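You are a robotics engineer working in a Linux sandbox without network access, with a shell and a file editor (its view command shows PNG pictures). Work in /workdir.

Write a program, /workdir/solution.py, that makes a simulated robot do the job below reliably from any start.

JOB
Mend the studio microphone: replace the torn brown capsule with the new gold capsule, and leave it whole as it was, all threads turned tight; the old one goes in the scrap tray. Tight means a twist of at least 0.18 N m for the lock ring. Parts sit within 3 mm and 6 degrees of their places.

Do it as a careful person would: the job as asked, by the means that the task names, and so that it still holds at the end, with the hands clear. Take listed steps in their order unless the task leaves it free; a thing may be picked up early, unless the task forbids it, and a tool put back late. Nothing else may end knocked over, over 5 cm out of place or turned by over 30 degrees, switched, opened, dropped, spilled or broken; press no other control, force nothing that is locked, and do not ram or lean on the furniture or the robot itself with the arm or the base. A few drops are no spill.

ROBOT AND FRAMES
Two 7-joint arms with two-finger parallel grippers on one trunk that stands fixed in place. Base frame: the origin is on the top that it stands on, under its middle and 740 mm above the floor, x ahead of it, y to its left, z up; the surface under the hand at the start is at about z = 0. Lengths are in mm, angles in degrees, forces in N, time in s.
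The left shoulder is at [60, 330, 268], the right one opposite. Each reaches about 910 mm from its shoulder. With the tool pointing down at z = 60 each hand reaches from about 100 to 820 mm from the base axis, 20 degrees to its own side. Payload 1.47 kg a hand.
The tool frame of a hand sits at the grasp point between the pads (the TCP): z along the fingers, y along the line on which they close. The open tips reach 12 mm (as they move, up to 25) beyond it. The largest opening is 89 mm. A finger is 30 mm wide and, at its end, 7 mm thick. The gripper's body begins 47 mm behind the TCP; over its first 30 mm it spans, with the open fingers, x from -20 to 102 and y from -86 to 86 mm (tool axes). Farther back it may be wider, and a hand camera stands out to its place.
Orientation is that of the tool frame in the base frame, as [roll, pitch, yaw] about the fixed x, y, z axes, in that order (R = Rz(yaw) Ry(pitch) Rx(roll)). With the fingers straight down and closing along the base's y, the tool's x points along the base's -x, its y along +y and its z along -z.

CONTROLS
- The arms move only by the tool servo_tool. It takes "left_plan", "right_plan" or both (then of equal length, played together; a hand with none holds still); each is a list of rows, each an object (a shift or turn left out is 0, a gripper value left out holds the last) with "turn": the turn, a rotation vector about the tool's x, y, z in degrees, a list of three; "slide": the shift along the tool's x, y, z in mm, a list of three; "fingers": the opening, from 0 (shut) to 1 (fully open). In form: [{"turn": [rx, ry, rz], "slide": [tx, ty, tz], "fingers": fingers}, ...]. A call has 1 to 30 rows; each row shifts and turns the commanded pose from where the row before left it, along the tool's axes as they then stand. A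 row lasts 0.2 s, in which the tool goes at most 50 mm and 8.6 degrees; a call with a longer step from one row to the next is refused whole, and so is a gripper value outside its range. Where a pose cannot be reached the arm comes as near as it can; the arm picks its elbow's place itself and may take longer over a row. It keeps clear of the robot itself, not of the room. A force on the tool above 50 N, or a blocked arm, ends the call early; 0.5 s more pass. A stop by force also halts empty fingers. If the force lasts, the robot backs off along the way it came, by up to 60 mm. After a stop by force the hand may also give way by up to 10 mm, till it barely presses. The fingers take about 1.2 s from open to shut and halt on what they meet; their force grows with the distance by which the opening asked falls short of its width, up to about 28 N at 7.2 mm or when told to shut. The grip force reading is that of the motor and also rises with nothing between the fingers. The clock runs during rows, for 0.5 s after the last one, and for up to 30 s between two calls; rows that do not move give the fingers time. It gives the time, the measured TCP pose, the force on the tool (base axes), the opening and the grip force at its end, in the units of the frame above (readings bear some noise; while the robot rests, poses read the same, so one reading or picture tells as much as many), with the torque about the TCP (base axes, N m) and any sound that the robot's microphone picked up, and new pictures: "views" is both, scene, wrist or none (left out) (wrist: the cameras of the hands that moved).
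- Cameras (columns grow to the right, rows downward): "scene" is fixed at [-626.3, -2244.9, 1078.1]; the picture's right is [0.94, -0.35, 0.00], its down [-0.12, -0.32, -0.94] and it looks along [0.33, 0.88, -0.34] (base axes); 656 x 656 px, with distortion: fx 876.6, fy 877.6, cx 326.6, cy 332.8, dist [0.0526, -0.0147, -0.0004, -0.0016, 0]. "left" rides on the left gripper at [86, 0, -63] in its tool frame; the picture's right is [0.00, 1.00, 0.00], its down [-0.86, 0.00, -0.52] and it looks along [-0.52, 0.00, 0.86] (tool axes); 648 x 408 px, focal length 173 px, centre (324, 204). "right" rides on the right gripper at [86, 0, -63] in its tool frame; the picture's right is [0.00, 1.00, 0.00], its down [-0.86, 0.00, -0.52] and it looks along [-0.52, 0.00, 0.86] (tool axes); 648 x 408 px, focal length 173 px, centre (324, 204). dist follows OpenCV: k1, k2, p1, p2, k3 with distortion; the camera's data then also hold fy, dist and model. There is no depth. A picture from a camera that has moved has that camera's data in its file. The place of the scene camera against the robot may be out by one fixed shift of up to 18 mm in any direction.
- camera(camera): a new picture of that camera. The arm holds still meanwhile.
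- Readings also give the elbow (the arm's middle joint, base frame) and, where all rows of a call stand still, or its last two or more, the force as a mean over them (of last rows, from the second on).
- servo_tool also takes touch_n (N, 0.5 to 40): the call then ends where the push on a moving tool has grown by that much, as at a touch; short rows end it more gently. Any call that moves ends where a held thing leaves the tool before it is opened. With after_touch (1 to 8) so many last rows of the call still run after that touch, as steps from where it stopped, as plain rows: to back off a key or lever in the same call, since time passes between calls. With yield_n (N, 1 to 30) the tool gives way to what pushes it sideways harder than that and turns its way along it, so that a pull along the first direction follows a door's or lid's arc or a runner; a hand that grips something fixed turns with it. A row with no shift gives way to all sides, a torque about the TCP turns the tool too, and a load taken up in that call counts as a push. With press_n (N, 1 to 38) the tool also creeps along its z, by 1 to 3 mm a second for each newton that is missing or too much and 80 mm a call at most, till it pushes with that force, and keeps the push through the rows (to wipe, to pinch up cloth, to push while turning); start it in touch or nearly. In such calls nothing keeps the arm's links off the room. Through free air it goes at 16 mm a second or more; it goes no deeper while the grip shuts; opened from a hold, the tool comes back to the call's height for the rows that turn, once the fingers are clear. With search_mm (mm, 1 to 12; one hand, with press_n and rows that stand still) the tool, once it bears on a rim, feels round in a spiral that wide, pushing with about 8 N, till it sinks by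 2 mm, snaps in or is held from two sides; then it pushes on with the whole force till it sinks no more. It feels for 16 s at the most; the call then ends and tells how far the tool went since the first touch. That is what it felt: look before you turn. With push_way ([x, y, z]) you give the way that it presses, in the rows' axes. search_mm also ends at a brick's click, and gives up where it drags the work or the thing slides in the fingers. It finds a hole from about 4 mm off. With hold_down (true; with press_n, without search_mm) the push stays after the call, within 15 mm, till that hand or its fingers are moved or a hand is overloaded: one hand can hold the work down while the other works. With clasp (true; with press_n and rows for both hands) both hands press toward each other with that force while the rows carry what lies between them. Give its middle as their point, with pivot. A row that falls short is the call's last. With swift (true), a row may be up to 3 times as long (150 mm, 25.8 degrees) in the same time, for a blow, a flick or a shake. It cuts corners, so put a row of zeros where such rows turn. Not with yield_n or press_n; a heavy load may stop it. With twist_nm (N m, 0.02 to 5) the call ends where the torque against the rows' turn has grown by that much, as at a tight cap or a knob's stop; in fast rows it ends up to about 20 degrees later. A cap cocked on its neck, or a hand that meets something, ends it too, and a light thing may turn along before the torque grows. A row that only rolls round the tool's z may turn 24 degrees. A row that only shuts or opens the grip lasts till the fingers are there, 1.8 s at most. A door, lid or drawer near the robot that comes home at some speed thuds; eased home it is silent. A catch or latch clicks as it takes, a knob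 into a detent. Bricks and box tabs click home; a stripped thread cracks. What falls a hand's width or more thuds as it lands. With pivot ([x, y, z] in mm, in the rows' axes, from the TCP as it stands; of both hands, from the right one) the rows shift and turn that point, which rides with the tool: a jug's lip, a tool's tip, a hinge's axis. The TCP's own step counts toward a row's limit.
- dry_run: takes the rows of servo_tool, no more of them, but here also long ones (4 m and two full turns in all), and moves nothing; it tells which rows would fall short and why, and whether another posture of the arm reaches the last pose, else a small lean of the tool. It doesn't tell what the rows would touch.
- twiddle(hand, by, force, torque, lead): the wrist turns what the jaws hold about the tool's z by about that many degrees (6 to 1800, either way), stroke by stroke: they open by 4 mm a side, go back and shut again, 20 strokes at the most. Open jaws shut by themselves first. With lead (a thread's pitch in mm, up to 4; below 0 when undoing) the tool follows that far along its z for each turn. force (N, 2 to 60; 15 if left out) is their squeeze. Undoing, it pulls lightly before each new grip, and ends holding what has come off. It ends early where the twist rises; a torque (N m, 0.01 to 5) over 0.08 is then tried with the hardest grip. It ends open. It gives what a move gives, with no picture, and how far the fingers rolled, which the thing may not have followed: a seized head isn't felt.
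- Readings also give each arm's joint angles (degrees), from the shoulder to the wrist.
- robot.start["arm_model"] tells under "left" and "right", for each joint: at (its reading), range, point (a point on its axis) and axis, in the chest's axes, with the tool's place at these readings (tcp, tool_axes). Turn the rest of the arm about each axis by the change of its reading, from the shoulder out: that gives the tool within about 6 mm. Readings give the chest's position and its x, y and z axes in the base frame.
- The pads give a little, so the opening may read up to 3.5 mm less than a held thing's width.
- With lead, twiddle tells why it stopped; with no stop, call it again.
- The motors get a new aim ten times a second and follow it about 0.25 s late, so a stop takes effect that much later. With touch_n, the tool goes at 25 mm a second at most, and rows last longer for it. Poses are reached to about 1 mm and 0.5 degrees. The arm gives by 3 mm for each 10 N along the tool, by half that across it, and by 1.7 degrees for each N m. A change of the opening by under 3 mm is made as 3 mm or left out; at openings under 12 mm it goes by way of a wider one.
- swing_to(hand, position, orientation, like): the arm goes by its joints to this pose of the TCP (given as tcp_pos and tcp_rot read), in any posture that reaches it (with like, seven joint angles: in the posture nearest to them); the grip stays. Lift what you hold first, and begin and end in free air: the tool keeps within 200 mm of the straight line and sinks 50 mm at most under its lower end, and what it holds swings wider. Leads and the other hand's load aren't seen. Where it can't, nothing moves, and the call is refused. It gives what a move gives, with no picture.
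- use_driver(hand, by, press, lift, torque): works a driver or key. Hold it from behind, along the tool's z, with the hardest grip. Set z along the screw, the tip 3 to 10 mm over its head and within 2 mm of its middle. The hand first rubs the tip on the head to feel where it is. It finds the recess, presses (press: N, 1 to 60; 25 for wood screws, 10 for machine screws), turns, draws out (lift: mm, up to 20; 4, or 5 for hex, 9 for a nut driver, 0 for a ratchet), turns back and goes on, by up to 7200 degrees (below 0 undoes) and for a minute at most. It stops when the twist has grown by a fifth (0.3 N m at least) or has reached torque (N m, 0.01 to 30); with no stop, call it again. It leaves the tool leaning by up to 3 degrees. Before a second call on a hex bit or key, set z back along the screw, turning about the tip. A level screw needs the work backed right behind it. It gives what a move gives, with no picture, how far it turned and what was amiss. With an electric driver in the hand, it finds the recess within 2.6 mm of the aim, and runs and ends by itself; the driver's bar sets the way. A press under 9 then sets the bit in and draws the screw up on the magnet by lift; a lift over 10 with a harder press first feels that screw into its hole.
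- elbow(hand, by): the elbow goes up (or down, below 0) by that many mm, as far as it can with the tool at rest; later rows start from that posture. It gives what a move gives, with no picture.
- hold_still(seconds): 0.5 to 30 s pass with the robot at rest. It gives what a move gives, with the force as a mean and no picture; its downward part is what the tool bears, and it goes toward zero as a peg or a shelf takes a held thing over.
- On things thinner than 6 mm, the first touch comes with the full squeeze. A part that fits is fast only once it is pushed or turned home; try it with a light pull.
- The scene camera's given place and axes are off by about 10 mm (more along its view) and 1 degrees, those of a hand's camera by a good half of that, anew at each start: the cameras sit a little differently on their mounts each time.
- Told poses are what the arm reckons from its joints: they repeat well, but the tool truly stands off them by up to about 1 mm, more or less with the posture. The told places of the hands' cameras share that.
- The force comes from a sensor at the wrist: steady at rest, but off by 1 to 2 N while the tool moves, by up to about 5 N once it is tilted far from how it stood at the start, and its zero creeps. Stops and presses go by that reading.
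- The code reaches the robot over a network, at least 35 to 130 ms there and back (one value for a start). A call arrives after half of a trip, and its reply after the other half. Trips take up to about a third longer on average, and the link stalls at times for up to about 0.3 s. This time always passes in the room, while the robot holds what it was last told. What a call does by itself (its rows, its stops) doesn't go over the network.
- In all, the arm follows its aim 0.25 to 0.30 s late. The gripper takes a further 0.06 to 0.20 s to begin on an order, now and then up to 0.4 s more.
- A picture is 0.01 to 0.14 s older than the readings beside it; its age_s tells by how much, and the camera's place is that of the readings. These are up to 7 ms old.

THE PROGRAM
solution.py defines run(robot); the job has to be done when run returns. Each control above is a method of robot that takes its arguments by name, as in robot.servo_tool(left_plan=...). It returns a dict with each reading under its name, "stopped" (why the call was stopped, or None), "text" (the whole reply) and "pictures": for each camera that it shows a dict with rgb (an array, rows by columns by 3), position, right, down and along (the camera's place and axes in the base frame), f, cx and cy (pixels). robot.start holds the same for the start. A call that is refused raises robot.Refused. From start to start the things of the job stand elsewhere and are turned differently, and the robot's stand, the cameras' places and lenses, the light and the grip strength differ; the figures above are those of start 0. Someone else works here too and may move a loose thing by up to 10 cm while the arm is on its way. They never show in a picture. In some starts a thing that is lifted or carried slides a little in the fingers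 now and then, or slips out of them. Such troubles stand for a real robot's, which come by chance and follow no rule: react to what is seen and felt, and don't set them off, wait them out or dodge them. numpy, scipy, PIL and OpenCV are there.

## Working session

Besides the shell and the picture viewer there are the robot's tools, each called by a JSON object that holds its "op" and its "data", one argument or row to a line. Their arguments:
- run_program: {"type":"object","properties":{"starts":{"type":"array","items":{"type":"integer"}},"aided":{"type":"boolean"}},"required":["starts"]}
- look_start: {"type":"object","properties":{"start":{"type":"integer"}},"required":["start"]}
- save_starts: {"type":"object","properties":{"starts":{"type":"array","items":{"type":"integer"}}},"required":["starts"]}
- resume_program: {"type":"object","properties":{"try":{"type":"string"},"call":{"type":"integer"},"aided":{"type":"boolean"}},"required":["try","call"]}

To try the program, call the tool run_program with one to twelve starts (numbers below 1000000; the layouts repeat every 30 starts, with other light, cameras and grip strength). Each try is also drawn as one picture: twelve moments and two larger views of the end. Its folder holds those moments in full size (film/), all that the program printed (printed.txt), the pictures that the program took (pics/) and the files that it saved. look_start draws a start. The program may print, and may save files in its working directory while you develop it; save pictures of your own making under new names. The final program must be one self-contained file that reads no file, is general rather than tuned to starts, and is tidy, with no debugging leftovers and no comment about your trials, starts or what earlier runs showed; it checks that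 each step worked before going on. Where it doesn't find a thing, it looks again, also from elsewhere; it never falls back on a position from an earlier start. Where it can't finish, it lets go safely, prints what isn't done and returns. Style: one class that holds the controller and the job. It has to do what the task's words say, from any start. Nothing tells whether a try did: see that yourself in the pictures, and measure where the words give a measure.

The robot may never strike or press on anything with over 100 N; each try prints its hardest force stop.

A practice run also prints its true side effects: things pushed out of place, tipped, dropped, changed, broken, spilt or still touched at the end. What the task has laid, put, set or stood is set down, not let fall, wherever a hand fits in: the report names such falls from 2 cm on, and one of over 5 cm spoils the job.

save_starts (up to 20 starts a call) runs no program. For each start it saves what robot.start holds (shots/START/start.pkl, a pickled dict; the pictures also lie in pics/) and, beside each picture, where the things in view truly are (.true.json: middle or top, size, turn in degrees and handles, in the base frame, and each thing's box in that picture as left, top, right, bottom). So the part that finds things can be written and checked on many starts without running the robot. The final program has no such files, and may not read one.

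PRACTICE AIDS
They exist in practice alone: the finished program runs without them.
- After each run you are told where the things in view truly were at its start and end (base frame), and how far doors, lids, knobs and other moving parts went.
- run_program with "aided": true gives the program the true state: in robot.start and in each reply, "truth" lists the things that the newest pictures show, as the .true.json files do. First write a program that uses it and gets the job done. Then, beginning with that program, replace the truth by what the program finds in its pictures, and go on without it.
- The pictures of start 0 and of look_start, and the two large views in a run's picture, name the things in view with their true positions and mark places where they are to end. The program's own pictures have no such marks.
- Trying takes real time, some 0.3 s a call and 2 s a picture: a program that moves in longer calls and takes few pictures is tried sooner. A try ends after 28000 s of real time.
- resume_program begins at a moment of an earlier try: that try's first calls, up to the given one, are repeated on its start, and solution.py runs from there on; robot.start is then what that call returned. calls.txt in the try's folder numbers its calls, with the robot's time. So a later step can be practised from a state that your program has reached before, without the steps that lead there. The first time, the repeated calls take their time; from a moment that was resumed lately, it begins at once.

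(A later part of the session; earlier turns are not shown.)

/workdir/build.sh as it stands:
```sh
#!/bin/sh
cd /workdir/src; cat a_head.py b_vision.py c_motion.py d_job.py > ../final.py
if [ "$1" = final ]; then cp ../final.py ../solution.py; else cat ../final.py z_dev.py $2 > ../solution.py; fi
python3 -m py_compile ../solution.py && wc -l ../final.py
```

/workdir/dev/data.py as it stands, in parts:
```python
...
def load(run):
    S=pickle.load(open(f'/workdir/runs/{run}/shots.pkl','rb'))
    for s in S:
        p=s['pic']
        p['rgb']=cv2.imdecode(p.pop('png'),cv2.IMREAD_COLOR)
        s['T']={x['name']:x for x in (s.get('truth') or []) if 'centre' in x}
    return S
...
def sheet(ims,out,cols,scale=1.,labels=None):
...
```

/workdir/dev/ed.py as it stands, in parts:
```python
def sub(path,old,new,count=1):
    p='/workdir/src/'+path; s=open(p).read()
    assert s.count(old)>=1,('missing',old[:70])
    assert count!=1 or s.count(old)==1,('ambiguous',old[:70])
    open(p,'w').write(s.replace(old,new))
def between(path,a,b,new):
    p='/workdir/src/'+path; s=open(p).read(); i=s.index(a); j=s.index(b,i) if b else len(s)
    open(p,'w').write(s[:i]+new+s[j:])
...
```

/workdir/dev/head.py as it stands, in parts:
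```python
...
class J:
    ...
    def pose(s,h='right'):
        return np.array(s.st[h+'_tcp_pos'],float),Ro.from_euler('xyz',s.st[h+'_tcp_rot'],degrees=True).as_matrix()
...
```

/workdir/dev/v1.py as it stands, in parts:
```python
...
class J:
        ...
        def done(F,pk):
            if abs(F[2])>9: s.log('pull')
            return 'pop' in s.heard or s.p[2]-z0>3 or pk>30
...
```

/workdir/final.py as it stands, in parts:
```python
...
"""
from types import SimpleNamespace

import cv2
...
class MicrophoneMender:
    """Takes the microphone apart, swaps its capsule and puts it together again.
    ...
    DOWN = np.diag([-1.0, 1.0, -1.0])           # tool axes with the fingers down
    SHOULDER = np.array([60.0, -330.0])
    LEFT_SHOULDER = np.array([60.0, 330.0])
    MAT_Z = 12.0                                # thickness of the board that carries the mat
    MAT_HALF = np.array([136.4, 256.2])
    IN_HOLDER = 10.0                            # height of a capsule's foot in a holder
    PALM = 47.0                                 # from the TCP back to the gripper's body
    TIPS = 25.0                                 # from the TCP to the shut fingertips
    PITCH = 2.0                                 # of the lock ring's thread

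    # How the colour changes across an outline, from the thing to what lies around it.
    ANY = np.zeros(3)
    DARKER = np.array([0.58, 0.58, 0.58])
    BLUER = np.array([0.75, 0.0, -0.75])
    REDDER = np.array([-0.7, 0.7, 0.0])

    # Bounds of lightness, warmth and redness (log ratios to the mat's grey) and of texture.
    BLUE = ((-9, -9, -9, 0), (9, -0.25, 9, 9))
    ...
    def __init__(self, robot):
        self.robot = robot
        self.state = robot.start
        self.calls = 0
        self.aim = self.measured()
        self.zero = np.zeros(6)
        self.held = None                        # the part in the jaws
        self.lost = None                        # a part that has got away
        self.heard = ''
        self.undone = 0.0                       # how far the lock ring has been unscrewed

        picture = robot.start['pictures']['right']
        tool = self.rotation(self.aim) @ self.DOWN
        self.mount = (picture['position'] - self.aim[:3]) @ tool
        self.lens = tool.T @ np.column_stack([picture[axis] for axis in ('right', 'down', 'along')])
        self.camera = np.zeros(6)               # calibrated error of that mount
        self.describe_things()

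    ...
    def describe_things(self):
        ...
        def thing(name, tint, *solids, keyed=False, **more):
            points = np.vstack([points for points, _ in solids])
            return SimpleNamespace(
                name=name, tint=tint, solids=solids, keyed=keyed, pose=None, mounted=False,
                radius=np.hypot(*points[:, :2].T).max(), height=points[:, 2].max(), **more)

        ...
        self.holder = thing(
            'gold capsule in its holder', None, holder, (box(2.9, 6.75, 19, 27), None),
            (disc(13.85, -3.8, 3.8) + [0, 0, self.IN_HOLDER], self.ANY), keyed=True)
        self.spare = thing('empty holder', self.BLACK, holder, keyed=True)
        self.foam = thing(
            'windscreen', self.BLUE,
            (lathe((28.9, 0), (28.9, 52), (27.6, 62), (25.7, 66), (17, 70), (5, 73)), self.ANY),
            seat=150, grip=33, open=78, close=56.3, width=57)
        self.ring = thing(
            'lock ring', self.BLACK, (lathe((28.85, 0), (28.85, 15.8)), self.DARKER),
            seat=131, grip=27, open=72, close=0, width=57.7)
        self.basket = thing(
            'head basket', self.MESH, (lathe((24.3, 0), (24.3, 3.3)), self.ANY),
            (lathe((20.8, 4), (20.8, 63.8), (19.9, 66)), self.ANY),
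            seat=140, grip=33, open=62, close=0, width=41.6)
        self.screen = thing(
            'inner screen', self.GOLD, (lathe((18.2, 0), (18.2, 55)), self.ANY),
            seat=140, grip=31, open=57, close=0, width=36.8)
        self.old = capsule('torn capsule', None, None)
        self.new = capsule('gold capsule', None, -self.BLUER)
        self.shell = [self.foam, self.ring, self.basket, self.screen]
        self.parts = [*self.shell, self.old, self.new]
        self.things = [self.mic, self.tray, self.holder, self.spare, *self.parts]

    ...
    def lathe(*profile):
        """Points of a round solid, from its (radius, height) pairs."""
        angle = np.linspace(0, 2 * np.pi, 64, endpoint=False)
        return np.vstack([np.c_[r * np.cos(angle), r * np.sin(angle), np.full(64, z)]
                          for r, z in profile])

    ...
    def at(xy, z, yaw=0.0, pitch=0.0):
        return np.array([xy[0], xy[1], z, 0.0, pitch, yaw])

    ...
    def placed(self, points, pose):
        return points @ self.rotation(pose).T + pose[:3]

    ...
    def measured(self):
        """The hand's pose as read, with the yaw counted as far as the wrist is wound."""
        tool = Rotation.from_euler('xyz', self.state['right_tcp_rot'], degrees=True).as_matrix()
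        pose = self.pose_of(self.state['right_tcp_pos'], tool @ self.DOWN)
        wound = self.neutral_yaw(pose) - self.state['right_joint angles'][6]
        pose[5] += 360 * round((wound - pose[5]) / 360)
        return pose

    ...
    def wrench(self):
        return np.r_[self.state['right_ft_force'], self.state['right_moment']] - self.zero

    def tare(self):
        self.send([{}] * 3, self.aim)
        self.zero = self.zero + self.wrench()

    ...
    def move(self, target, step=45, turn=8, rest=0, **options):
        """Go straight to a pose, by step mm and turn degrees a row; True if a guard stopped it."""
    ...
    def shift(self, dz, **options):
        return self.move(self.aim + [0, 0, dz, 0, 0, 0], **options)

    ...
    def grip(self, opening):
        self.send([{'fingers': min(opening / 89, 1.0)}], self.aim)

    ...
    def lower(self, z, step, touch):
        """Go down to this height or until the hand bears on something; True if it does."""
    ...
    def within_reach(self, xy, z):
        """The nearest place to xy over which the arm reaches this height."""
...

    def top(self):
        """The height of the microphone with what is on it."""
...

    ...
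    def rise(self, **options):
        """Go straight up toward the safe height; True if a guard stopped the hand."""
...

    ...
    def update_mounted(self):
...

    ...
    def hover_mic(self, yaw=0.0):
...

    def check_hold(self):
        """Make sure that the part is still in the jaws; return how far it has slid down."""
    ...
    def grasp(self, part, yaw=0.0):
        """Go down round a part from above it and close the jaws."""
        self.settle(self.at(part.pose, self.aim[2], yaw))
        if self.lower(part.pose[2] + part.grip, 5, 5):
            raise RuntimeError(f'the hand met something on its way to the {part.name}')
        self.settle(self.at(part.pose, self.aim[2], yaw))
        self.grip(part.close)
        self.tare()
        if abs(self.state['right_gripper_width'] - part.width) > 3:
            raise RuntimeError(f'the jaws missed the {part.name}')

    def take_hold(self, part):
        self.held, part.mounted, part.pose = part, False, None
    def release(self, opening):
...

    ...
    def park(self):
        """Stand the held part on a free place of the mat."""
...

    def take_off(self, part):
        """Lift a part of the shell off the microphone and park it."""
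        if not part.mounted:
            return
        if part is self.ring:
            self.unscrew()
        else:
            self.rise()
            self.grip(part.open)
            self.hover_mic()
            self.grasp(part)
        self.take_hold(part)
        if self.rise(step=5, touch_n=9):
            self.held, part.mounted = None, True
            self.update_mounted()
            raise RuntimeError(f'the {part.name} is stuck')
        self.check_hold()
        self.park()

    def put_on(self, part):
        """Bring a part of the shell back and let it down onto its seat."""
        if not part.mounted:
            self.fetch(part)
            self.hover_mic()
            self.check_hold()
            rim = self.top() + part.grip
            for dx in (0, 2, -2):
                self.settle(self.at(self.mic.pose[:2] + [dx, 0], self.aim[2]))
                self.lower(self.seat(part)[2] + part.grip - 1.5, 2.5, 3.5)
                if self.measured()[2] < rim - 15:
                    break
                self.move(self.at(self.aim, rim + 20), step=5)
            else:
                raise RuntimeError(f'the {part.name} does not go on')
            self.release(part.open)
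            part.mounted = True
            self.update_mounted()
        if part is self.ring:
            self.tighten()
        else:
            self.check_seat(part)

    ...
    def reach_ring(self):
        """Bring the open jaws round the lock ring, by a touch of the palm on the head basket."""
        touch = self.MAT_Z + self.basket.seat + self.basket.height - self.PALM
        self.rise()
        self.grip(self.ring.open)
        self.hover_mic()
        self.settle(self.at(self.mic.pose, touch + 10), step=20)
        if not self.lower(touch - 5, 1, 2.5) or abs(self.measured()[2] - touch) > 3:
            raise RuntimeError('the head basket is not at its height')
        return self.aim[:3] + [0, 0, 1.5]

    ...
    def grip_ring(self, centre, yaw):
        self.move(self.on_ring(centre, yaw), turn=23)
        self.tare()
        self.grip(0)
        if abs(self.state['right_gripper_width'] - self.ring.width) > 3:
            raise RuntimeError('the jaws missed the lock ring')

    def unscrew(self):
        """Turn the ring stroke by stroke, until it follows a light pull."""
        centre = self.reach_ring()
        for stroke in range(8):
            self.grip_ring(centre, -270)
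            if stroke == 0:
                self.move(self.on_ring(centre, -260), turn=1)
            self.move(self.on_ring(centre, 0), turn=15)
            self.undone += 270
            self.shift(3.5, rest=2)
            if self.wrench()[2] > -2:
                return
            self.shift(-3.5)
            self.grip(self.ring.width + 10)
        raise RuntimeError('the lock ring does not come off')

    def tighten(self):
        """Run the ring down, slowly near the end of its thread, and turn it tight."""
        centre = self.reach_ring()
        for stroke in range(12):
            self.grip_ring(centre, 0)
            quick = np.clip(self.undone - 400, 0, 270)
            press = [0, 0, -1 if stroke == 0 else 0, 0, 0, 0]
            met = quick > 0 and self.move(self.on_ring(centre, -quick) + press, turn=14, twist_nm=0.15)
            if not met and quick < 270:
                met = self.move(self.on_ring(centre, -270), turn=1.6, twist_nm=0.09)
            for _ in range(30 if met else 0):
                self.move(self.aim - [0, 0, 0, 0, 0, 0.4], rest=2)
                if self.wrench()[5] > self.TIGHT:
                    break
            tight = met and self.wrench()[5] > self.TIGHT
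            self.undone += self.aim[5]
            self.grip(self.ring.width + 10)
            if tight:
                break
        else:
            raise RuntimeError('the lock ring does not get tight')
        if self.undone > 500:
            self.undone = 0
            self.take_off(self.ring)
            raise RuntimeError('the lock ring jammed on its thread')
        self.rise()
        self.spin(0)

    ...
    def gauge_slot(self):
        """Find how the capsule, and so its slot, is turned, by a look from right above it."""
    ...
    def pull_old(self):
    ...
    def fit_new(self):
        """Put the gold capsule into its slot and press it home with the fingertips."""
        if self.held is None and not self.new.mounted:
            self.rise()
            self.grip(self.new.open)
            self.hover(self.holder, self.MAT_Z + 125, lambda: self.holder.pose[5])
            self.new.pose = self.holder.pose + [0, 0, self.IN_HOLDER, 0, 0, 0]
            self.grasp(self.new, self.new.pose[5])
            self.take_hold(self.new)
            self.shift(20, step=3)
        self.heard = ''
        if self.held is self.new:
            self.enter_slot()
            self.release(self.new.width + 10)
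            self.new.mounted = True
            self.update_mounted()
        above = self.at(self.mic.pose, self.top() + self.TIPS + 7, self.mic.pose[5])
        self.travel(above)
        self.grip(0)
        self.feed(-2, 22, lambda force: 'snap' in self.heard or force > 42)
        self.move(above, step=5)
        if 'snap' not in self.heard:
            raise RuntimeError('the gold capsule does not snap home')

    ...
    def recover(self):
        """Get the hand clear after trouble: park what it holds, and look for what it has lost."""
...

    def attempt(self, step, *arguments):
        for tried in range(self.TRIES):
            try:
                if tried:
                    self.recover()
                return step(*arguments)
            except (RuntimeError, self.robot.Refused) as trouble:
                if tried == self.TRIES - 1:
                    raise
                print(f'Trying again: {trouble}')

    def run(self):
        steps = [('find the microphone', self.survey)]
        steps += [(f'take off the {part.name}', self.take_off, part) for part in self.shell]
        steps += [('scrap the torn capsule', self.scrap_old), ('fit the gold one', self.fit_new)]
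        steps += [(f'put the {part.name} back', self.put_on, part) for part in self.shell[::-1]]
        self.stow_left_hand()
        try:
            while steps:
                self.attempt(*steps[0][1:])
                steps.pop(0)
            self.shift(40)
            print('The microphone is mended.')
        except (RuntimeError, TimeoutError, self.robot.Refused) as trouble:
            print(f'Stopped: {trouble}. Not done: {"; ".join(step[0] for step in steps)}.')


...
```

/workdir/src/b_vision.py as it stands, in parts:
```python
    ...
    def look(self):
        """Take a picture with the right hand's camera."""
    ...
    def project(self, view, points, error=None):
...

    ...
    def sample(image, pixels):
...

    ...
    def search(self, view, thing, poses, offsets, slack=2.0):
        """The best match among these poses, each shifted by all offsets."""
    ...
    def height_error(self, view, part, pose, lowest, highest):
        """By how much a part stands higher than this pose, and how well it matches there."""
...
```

```bash
cd /workdir && cat dev/ed.py dev/data.py dev/show.py dev/off.py; cat dev/t6.py
```

```text
def sub(path,old,new,count=1):
    p='/workdir/src/'+path; s=open(p).read()
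    assert s.count(old)>=1,('missing',old[:70])
    assert count!=1 or s.count(old)==1,('ambiguous',old[:70])
    open(p,'w').write(s.replace(old,new))
def between(path,a,b,new):
    p='/workdir/src/'+path; s=open(p).read(); i=s.index(a); j=s.index(b,i) if b else len(s)
    open(p,'w').write(s[:i]+new+s[j:])
A,B,C,D,Z='a_head.py','b_vision.py','c_motion.py','d_job.py','z_dev.py'
import pickle,cv2,numpy as np
def load(run):
    S=pickle.load(open(f'/workdir/runs/{run}/shots.pkl','rb'))
    for s in S:
        p=s['pic']
        p['rgb']=cv2.imdecode(p.pop('png'),cv2.IMREAD_COLOR)
        s['T']={x['name']:x for x in (s.get('truth') or []) if 'centre' in x}
    return S
RUNS=[f'021_start{i}' for i in (1,2,3,4,5,6,7,10,13,15)]
def sheet(ims,out,cols,scale=1.,labels=None):
    ims=[cv2.resize(np.ascontiguousarray(i[...,::-1]),None,fx=scale,fy=scale,interpolation=cv2.INTER_CUBIC if scale>1 else cv2.INTER_AREA) for i in ims]
    if labels:
        for i,l in zip(ims,labels): cv2.putText(i,str(l),(4,14),0,0.45,(0,255,255),1)
    h=max(i.shape[0] for i in ims);w=max(i.shape[1] for i in ims); rows=(len(ims)+cols-1)//cols
    M=np.zeros((rows*h,cols*w,3),np.uint8)
    for k,i in enumerate(ims): M[k//cols*h:k//cols*h+i.shape[0],k%cols*w:k%cols*w+i.shape[1]]=i
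    cv2.imwrite('/workdir/v/'+out,M)
import sys; sys.path.insert(0,'/workdir/dev')
from data import *
S=load(sys.argv[1]); idx=eval(sys.argv[2]); 
sheet([S[i]['pic']['rgb'] for i in idx],'s.png',int(sys.argv[3]),float(sys.argv[4]),[f"{i} {S[i]['tag']}" for i in idx])
print([(i,s['tag']) for i,s in enumerate(S)])
import sys,pickle,time,numpy as np; sys.path.insert(0,'/workdir/dev')
from data import *
from scipy.spatial.transform import Rotation
np.set_printoptions(precision=2,suppress=True,linewidth=200)
src=open('/workdir/src/a_head.py').read()+open('/workdir/src/b_vision.py').read()+'''
    def measured(self):
        tool = Rotation.from_euler('xyz', self.state['right_tcp_rot'], degrees=True).as_matrix()
        return self.pose_of(self.state['right_tcp_pos'], tool @ self.DOWN)
'''
exec(src)
class Fake:
    def __init__(s,S): s.S=S; s.start=dict(S[0]['st'],pictures={'right':S[0]['pic']})
    def camera(s,camera): return {'pictures':{'right':s.cur['pic']}}
NAMES={'foam':'windscreen','ring':'lock ring','basket':'head basket','screen':'inner screen','old':'torn brown capsule','new':'new gold capsule','mic':'studio microphone','tray':'scrap tray'}
def tpose(t): return np.array([t['centre'][0],t['centre'][1],t['foot_top_z'][0],0,0,0.])
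def view(m,i):
    s=m.robot.S[i]; m.robot.cur=s; m.state=s['st']; return m.look()
def world(m,i,held=None):
    T={}
    for s in m.robot.S[:i+1]: T.update(s['T'])
    for k,n in NAMES.items():
        getattr(m,k).pose=tpose(T[n])+np.r_[m.off,0,0,0,0] if n in T else None
    m.held=None
    if held:
        m.state=m.robot.S[i]['st']; m.held=getattr(m,held); m.hold=np.array([0,0,-m.held.grip,0,0,0.])
    return T
def setup(run):
    S=load(run); m=MicrophoneMender(Fake(S)); t=time.time()
    v=view(m,0)
    pose=m.search(v,m.mat,[m.at([340,60],12,y) for y in range(-90,90,4)],m.grid(160,300,10),5)
    pose=m.fit([v],m.mat,pose,[20,20,0,0,0,4],(10,5)); q=m.match(v,m.mat,pose,slack=5)[0]; t1=time.time()-t
    m.mat.pose=pose; v=view(m,0)
    cells=[m.at(c,162) for c in m.placed(m.grid(*m.MAT_HALF,30),pose)]
    f=m.search(v,m.foam,cells,m.grid(13.5,13.5,3)); qf=m.match(v,m.foam,f)[0]
    m.mic.pose=m.at(f,12); m.foam.pose=f
    V=[view(m,i) for i in (0,2,3,4,5,6,7,8)] if S[2]['tag']=='cal' else [v]
    m.mat.pose=m.fit(V,m.mat,pose,[10,10,0,0,0,3,8,8,8,1,1,1],(10,5,3,2))
    M=np.array(S[0]['T']['studio microphone']['centre'][:2]); m.off=m.mat.pose[:2]-M
    m.info=f"{run} first {pose[:2]-M} {pose[5]:.1f} q {q:.2f} {t1:.1f}s foam {f[:2]-M} {qf:.2f} cam {m.camera} mat {m.off} {m.mat.pose[5]:.2f} {time.time()-t:.1f}s"
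    m.V=V; m.M=M
    return m
if __name__=='__main__':
    for run in RUNS:
        m=setup(run); print(m.info)
        b=m.fit(m.V,m.mic,m.mic.pose,[10,10,0,0,0,0],(8,4,2,2)); f=m.fit(m.V,m.foam,m.at(b,162),[4,4,3,0,0,0])
        print('   base',b[:2]-m.M-m.off,'foam',f[:2]-m.M-m.off,f[2],[round(m.match(v,m.mic,b)[0],2) for v in m.V])
import sys; sys.path.insert(0,'/workdir'); sys.path.insert(0,'/workdir/dev')
from data import *; from final import *; import time
np.set_printoptions(precision=1,suppress=True)
class Fake:
    def __init__(s,S): s.S=S; s.start=dict(S[0]['st'],pictures={'right':S[0]['pic']})
    def camera(s,camera): return {'pictures':{'right':s.cur['pic']}}
for run in RUNS[::2]:
    S=load(run); m=MicrophoneMender(Fake(S)); order=iter([0,0,0,2,3,4,5,6,7]); look=m.look
    def lk():
        s=S[next(order)]; m.robot.cur=s; m.state=s['st']; return look()
    m.look=lk; m.move=lambda *a,**k:None; t=time.time(); m.survey(); M=m.mic.pose*[1,1,0,0,0,0]
    print(run,m.mic.pose[:2],*[(x.pose-M)[[0,1,5]] for x in(m.tray,m.holder,m.spare)],'%.1fs'%(time.time()-t),end=' ')
    for x in m.shell: x.mounted=False; x.pose=None
    order=iter([[i for i,s in enumerate(S) if s['tag']=='hover new gold capsule'][0]]); v=m.look(); p=m.spot(v,m.holder,m.holder.pose); print((p-M)[[0,1,5]],m.match(v,m.holder,p))
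```

```bash
cd /workdir/dev && cat > e1.py <<'EOF'
from ed import *
sub(A, '''        self.ring = thing(
            'lock ring', self.BLACK, (lathe((28.85, 0), (28.85, 15.8)), self.DARKER),
            seat=131, grip=27, open=72, close=0, width=57.7)
        self.basket = thing(
            'head basket', self.MESH, (lathe((24.3, 0), (24.3, 3.3)), self.ANY),
            (lathe((20.8, 4), (20.8, 63.8), (19.9, 66)), self.ANY),
            seat=140, grip=33, open=62, close=0, width=41.6)
''', '''        self.basket = thing(                    # the loose lock ring rides on its flange
            'head basket', self.MESH, (lathe((self.RING / 2, 0), (self.RING / 2, 15.8)), self.DARKER),
            (lathe((20.8, 16), (20.8, 63.8), (19.9, 66)), self.ANY),
            seat=140, grip=46, open=66, close=0, width=41.6)
''')
sub(A, "self.shell = [self.foam, self.ring, self.basket, self.screen]", "self.shell = [self.foam, self.basket, self.screen]")
sub(A, "    PITCH = 2.0                                 # of the lock ring's thread\n",
       "    RING = 57.7                                 # diameter of the lock ring\n    PITCH = 2.0                                 # of its thread\n")
sub(A, "        self.undone = 0.0                       # how far the lock ring has been unscrewed\n",
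       "        self.undone = 0.0                       # how far the lock ring has been unscrewed\n        self.unlocked = False                   # whether it is off its thread\n")
sub(A, "from types import SimpleNamespace\n", "from contextlib import suppress\nfrom types import SimpleNamespace\n")

between(D, "    def take_off(self, part):", "    def put_on(self, part):", '''    def take_off(self, part):
        """Lift a part of the shell off the microphone and park it."""
        if not part.mounted:
            return
        if part is self.basket and not self.unlocked:
            self.unscrew()
        self.rise()
        self.grip(part.open)
        self.hover_mic()
        self.grasp(part)
        seated = self.aim.copy()
        self.take_hold(part)
        if self.rise(step=5, touch_n=9) or (part is self.basket and self.screen_caught()):
            self.lower(seated[2], 2.5, 3.5)
            self.put_back()
            self.unlocked = self.unlocked and part is not self.basket
            raise RuntimeError(f'the {part.name} does not come off by itself')
        self.check_hold()
        self.park()

    def screen_caught(self):
        """Whether the inner screen has been drawn up from its seat."""
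        error, match = self.height_error(self.look(), self.screen, self.screen.pose, -3, 45)
        return error > 6 and match > self.SEEN

    def put_back(self):
        """Let go of the held part on the microphone."""
        self.release(self.held.open).mounted = True
        self.update_mounted()

''')
sub(D, '''            self.release(part.open)
            part.mounted = True
            self.update_mounted()
        if part is self.ring:
''', '''            self.put_back()
        if part is self.basket:
''')
sub(D, '''            self.release(self.new.width + 10)
            self.new.mounted = True
            self.update_mounted()
''', '''            self.put_back()
''')
sub(D, "        self.grip(self.ring.open)\n", "        self.grip(self.RING + 14)\n")
sub(D, "self.ring.width", "self.RING", 0)
sub(D, '''            if self.wrench()[2] > -2:
                return
            self.shift(-3.5)
            self.grip(self.RING + 10)
''', '''            self.unlocked = self.wrench()[2] > -2
            self.shift(-3.5)
            self.grip(self.RING + 10)
            if self.unlocked:
                return
''')
sub(D, '''        centre = self.reach_ring()
        for stroke in range(12):
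''', '''        centre = self.reach_ring()
        self.unlocked = False
        for stroke in range(12):
''')
sub(D, "self.take_off(self.ring)", "self.take_off(self.basket)")
sub(D, '''            raise RuntimeError(f'the jaws missed the {part.name}')

    def take_hold''', '''            self.lost = part if part in self.shell else None
            raise RuntimeError(f'the jaws missed the {part.name}')

    def take_hold''')
sub(D, '''    def attempt(self''', '''    def let_go(self):
        """Set down what is held and lift the hand clear, as far as that can be done."""
        self.calls, self.lost = 0, None
        with suppress(RuntimeError, TimeoutError, self.robot.Refused):
            self.recover()
            if self.held is not None:
                self.park()

    def attempt(self''')
sub(D, '''        except (RuntimeError, TimeoutError, self.robot.Refused) as trouble:
            print(f'Stopped''', '''        except (RuntimeError, TimeoutError, self.robot.Refused) as trouble:
            self.let_go()
            print(f'Stopped''')
EOF
python3 e1.py && cd .. && ./build.sh && python3 - <<'EOF'
import sys; sys.path.insert(0,'/workdir/dev')
from data import *
ims=[]
for r in ('025_start30','025_start32','025_start35'):
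    S=load(r); idx=[i for i,s in enumerate(S) if 'gauge_slot' in s['tag']]
    print(r,[(i,S[i]['tag'],S[i]['st']['right_tcp_pos']) for i in idx])
    for i in idx:
        p=S[i]['pic']; P=np.array(S[i]['T']['torn brown capsule']['centre'])-p['position']
        u=p['cx']+p['f']*P@p['right']/(P@p['along']); v=p['cy']+p['f']*P@p['down']/(P@p['along'])
        u,v=int(u),int(v); ims.append(p['rgb'][max(v-45,0):v+45,u-55:u+55])
sheet(ims,'s.png',4,3.5)
EOF
```

```text
1015 ../final.py
025_start30 [(20, 'pull_old/gauge_slot/gauge_slot', [305.0, 78.6, 241.8]), (21, 'pull_old/gauge_slot/gauge_slot', [390.7, 78.9, 242.5])]
025_start32 [(20, 'pull_old/gauge_slot/gauge_slot', [305.6, 79.0, 242.5]), (21, 'pull_old/gauge_slot/gauge_slot', [390.2, 80.3, 243.0])]
025_start35 [(20, 'pull_old/gauge_slot/gauge_slot', [304.9, 180.9, 243.0]), (21, 'pull_old/gauge_slot/gauge_slot', [390.4, 181.5, 243.3])]
```

View /workdir/v/s.png

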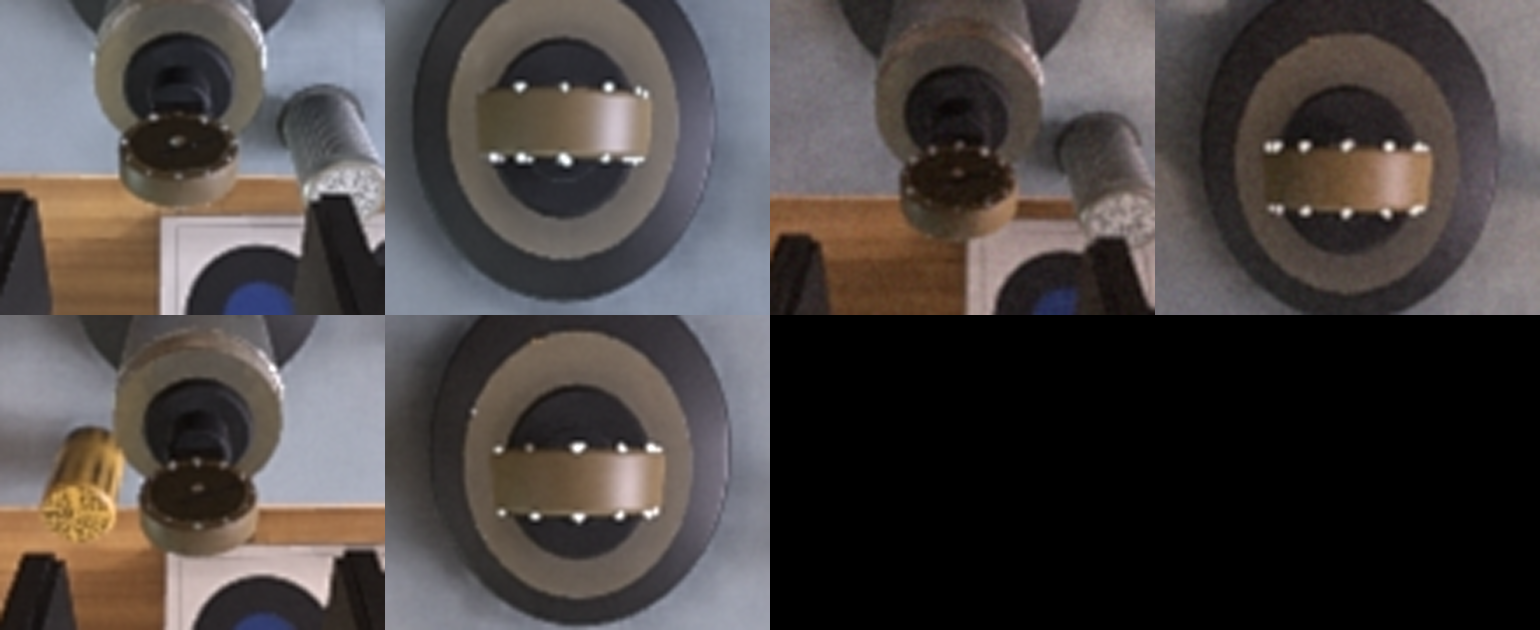

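```bash
cd /workdir && cat > dev/t7.py <<'EOF'
import sys,re,glob,os; sys.path.insert(0,'/workdir'); sys.path.insert(0,'/workdir/dev')
from data import *; from final import *; import time
np.set_printoptions(precision=1,suppress=True)
class Fake:
    def __init__(s,S): s.S=S; s.start=dict(S[0]['st'],pictures={'right':S[0]['pic']})
    def camera(s,camera): return {'pictures':{'right':s.cur['pic']}}
def nums(t): return np.array([float(x) for x in t.split()])
def restore(run):
    S=load(run); m=MicrophoneMender(Fake(S)); L=open(f'/workdir/runs/{run}/log.txt').read()
    g=re.search(r'cam \[(.*?)\] mat \[(.*?)\] microphone \[(.*?)\]',L)
    m.camera,m.mat.pose,m.mic.pose=map(nums,g.groups()); m.L=L
    def view(i): m.robot.cur=S[i]; m.state=S[i]['st']; return m.look()
    return S,m,view
if __name__=='__main__':
  for d in sorted(glob.glob('/workdir/runs/02[4-9]_*/log.txt')+glob.glob('/workdir/runs/03*/log.txt')):
    run=d.split('/')[-2]
    if 'slot yaw' not in open(d).read(): continue
    S,m,view=restore(run); i=[i for i,s in enumerate(S) if 'gauge_slot' in s['tag']][-1]; v=view(i)
    t=S[i]['T']['torn brown capsule']; m.mic.pose[:2]+=np.array(t['centre'][:2])-S[0]['T']['studio microphone']['centre'][:2]
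    out=[]
    for img in (v.log,v.rgb):
      for hx,hy in ((7,14),(7,11)):
        patch=np.stack([*np.mgrid[-hx:hx+.1:.25,-hy:hy+.1:.5]],-1); patch=np.dstack([patch,np.zeros(patch.shape[:2])])
        def sharp(yaw):
            p=m.sample(img,m.project(v,m.placed(patch,m.at(m.mic.pose,196,yaw)))).mean(1); return (np.diff(p,axis=0)**2).sum()
        out.append(max(np.arange(-90,90,.25),key=sharp))
    print(run,'true',t['yaw']+90,'old',re.search('slot yaw (\S+)',m.L).group(1),out)
EOF
python3 dev/t7.py
```

```text
024_start30 true 21.0 old 18.0 [np.float64(21.5), np.float64(21.75), np.float64(21.5), np.float64(21.75)]
025_start30 true 0.0 old 3.2 [np.float64(0.75), np.float64(1.0), np.float64(0.75), np.float64(1.0)]
025_start31 true 0.0 old 0.8 [np.float64(-0.25), np.float64(-0.25), np.float64(-0.25), np.float64(-0.25)]
025_start32 true 0.0 old -2.4 [np.float64(0.25), np.float64(0.0), np.float64(0.5), np.float64(0.25)]
025_start35 true 0.0 old -1.4 [np.float64(0.5), np.float64(0.75), np.float64(0.25), np.float64(0.75)]
025_start39 true 0.0 old -0.6 [np.float64(0.0), np.float64(-0.25), np.float64(0.25), np.float64(-0.25)]
025_start40 true 0.0 old -2.2 [np.float64(-0.25), np.float64(-0.25), np.float64(0.25), np.float64(0.25)]/workdir/dev/t7.py:27: SyntaxWarning: invalid escape sequence '\S'
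  print(run,'true',t['yaw']+90,'old',re.search('slot yaw (\S+)',m.L).group(1),out)
```

```bash
cd /workdir/dev && cat > e2.py <<'EOF'
from ed import *
between(D, "    def gauge_slot(self):", "    def pull_old(self):", '''    def gauge_slot(self):
        """Find how the capsule, and so its slot, is turned, by its faces as seen from right above."""
        self.move(self.at(self.within_reach(self.mic.pose[:2] + [86, 0], self.aim[2]), self.aim[2]))
        view = self.look()
        patch = np.moveaxis(np.mgrid[-7:7.1:0.25, -14:14.1:0.5, :1], 0, -1)[:, :, 0]

        def sharpness(yaw):
            points = self.placed(patch, self.at(self.mic.pose, self.top() - 6, yaw))
            profile = self.sample(view.log, self.project(view, points)).mean(axis=1)
            return (np.diff(profile, axis=0) ** 2).sum()

        self.mic.pose[5] = max(np.arange(-90, 90, 0.25), key=sharpness)
        self.update_mounted()

''')
EOF
python3 e2.py; cd ..; ./build.sh; grep -E "microphone near|grip 0|Trying|!" runs/024_start30/log.txt | cut -c1-150 | head -16; grep -n -i -B2 -A6 "56\.3" dev/v1.py | head -50; grep -n "56.3" runs/025_start40/log.txt
cat final.py > solution.py && cat >> solution.py <<'EOF'

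def run(robot):
    st = dict(robot.start); st['pictures'] = robot.camera(camera='right')['pictures']
    class R: pass
    r = R(); r.start = st; r.servo_tool = robot.servo_tool; r.camera = robot.camera; r.Refused = robot.Refused
    m = MicrophoneMender(r)
    def T(tag):
        r = robot.camera(camera='right')
        t = [t for t in r['truth'] if t['name'] == 'windscreen'][0]; p = m.measured()
        return '%s %.1f(%.1f,%.1f) t%d w%.1f f%.1f' % (tag, p[2] - t['foot_top_z'][0], t['centre'][0] - p[0], t['centre'][1] - p[1], t['tilt'], m.state['right_gripper_width'], m.state['right_grasp_force'])
    home = m.measured(); home[3:] = 0
    for ask in (56.3, 55.3, 54, 52, 49):
        m.move(home); m.grip(ask); out = [T('grip')]
        m.tare(); m.shift(80, step=5); out.append(T('up'))
        m.shift(0.1, rest=25); out.append(T('wait'))
        m.move(m.aim + [0, -100, 0, 0, 0, 0]); m.move(m.aim + [0, 100, 0, 0, 0, 0]); out.append(T('swing'))
        m.lower(home[2], 3, 3.5); m.grip(78); m.move(home); out.append(T('rel'))
        print(ask, *out, sep=' | ')
    m.shift(90)
EOF
```

```text
1019 ../final.py
30 c20 s9 spot microphone near [304.8  79.2  -0.7] q0.96 T[305  80] z12 y0 t0
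   ! 27 40.4 [] stopped in row 1 (right hand): the held thing left the tool; the commanded pose is now the [305.2, 79.2, 195.0] 55.9
Trying again: the head basket is not at its height
80 c58 s13 spot microphone near [308.   58.7  -0.7] q0.96 T[308  60] z12 y20 t0
82 c60 s14 spot microphone near [308.2  58.1  -0.7] q0.97 T[308  60] z12 y20 t0
97 c69 s14 grip 0 56.9 Mz 0.00 undone 0 [ 308.4   56.   173.2 -270.3]
114 c77 s14 grip 0 56.9 Mz 0.00 undone 270 [ 307.6   56.2  173.2 -270. ]
128 c84 s14 grip 0 55.7 Mz 0.00 undone 540 [ 307.2   56.   174.2 -270.3]
142 c91 s14 grip 0 55.7 Mz 0.00 undone 810 [ 307.2   56.4  175.  -270.3]
157 c98 s14 grip 0 55.7 Mz 0.00 undone 1080 [ 306.8   55.9  175.  -270.4]
184 c114 s16 spot microphone near [306.4  57.6  -0.7] q0.96 T[307  59] z12 y21 t0
198 c124 s16 grip 0 40.8 Mz 0.00 undone 1350 [306.6  57.5 185.5  -0.2]
220 c139 s18 spot microphone near [306.   57.6  -0.7] q0.91 T[307  59] z12 y21 t0
231 c147 s18 grip 0 36.5 Mz 0.00 undone 1350 [306.6  57.7 182.1  -0.1]
253 c162 s20 spot microphone near [306.4  57.9  -0.7] q0.96 T[307  59] z12 y21 t0
256 c167 s23 spot microphone near [306.3  57.6  18. ] q0.88 T[307  59] z12 y21 t0
110-        s.trim(at(q,0)); s.look('grasp '+n); s.grip(w)
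111-        for k in range(4):
112:            if w<56 or 56.3<=s.st['right_gripper_width']<=57.3: break
113-            w+=56.8-s.st['right_gripper_width']; s.log('retry'); s.grip(62); s.grip(w)
114-        s.log('gripped '+n)
115-        s.shift([0,0,12],step=3); s.look('lifted '+n); s.rel(n,'lifted')
116-    def park(s,n,xy,off,wopen,H):
117-        s.travel(xy,12+off+25,H); s.look('carried '+n); s.rel(n,'carried'); s.tare()
118-        dz=s.p[2]-s.truth[n]['foot_top_z'][0]
16:53 c25 s9 grip 56.3 56.4 Mz -0.02 undone 0 [304.5  29.6 194.8  -0. ]
107:577 c386 s40 grip 56.3 56.9 Mz -0.01 undone 264 [205.4 109.9  45.4   0.2]
```

{"op": "resume_program", "data": {
  "try": "025_start40",
  "call": 24,
  "aided": true
}}

```text
start 40: the program crashed; ended at 131 s after 58 calls; force stops 1, the hardest at 60 N; side effects: mic foam is still touched; picture: runs/028_start40/film.png
truly, at the start (base frame, mm): windscreen middle [305.0, 30.0, 199.0], turned -90.0 degrees; new gold capsule middle [325.0, 160.0, 44.0], turned -90.0 degrees; lock ring middle [305.0, 30.0, 151.0], turned -90.0 degrees; mic scrap top [380.0, -160.0, 16.0], turned -90.0 degrees; microphone leaflet middle [574.0, 201.0, 133.0], turned -87.0 degrees; studio microphone middle [305.0, 30.0, 90.0], turned -90.0 degrees; scrap tray middle [380.0, -160.0, 23.0], turned -90.0 degrees
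truly, at the end (base frame, mm): head basket middle [304.0, 26.0, 185.0], turned -89.0 degrees; windscreen middle [311.0, 31.0, 242.0], turned -88.0 degrees; new gold capsule middle [325.0, 160.0, 44.0], turned -90.0 degrees; lock ring middle [304.0, 26.0, 151.0], turned -89.0 degrees; mic scrap top [380.0, -160.0, 16.0], turned -90.0 degrees; studio microphone middle [304.0, 25.0, 90.0], turned -89.0 degrees; microphone board middle [305.0, 30.0, 16.0], turned -90.0 degrees; scrap tray middle [380.0, -160.0, 23.0], turned -90.0 degrees; microphone leaflet middle [574.0, 201.0, 133.0], turned -87.0 degrees
56.3 | grip 32.7(0.3,0.2) t0 w56.4 f1.1 | up 41.5(0.0,-0.4) t1 w55.9 f0.6 | wait 47.2(0.0,-0.4) t1 w56.4 f0.6 | swing 50.1(-0.3,0.0) t1 w56.4 f0.6 | rel 33.0(0.7,0.3) t0 w78.5 f0.0
55.3 | grip 33.5(0.7,0.3) t0 w57.1 f0.0 | up 72.4(-0.5,-1.1) t5 w56.9 f5.1 | wait 75.1(-0.7,-1.3) t6 w56.9 f5.0 | swing 112.0(-0.4,-3.1) t0 w54.8 f0.0 | rel 32.7(-2.0,-2.0) t0 w78.0 f0.0
Traceback (most recent call last):
  File "solution.py", line 1036, in run
    m.lower(home[2], 3, 3.5); m.grip(78); m.move(home); out.append(T('rel'))
                                          ~~~~~~^^^^^^
  File "solution.py", line 425, in move
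    stop = self.play(path, **options)
  File "solution.py", line 409, in play
    stop = self.send(rows[first:first + 30], path[:first + 30][-1], **options)
  File "solution.py", line 395, in send
    raise RuntimeError(stop or 'a pose is out of reach')
RuntimeError: stopped in row 2 (right hand): the force on the tool passed its limit at 60 N (the readings are from after the stop); the commanded pose is now the measured one
```

```bash
cd /workdir && for d in runs/0[01]*_start*; do n=$(grep -ciE "windscreen|foam" $d/printed.txt 2>/dev/null); echo -n "$(basename $d):$n "; done; echo; for d in runs/00[2-9]_start0 runs/01[0-9]_start0 runs/01[0-9]_start[1-9]; do [ -f $d/solution.py ] && { echo "== $d: $(grep -E "windscreen|foam|FOAM" $d/solution.py | grep -E "[0-9]" | head -2 | cut -c1-150 | tr '\n' ' ')"; }; done | head -30
```

```text
003_start8:19 004_start8:6 005_start8:3 006_start8:1 007_start8:1 008_start8:1 009_start8:1 010_start8:1 011_start8:1 012_start8:1 013_start8:1 014_start8:1 015_start8:0 016_start8:0 017_start8:9 018_start0:4 019_start0:2 
== runs/018_start0:         if n=='windscreen': s.shift([0,0,-5],step=2)         if n=='windscreen': s.grip(56.5) 
== runs/019_start0: 
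== runs/010_start8: 
== runs/011_start8: 
== runs/012_start8: 
== runs/013_start8: 
== runs/014_start8: 
== runs/015_start8: 
== runs/016_start8: 
== runs/017_start8: 
```

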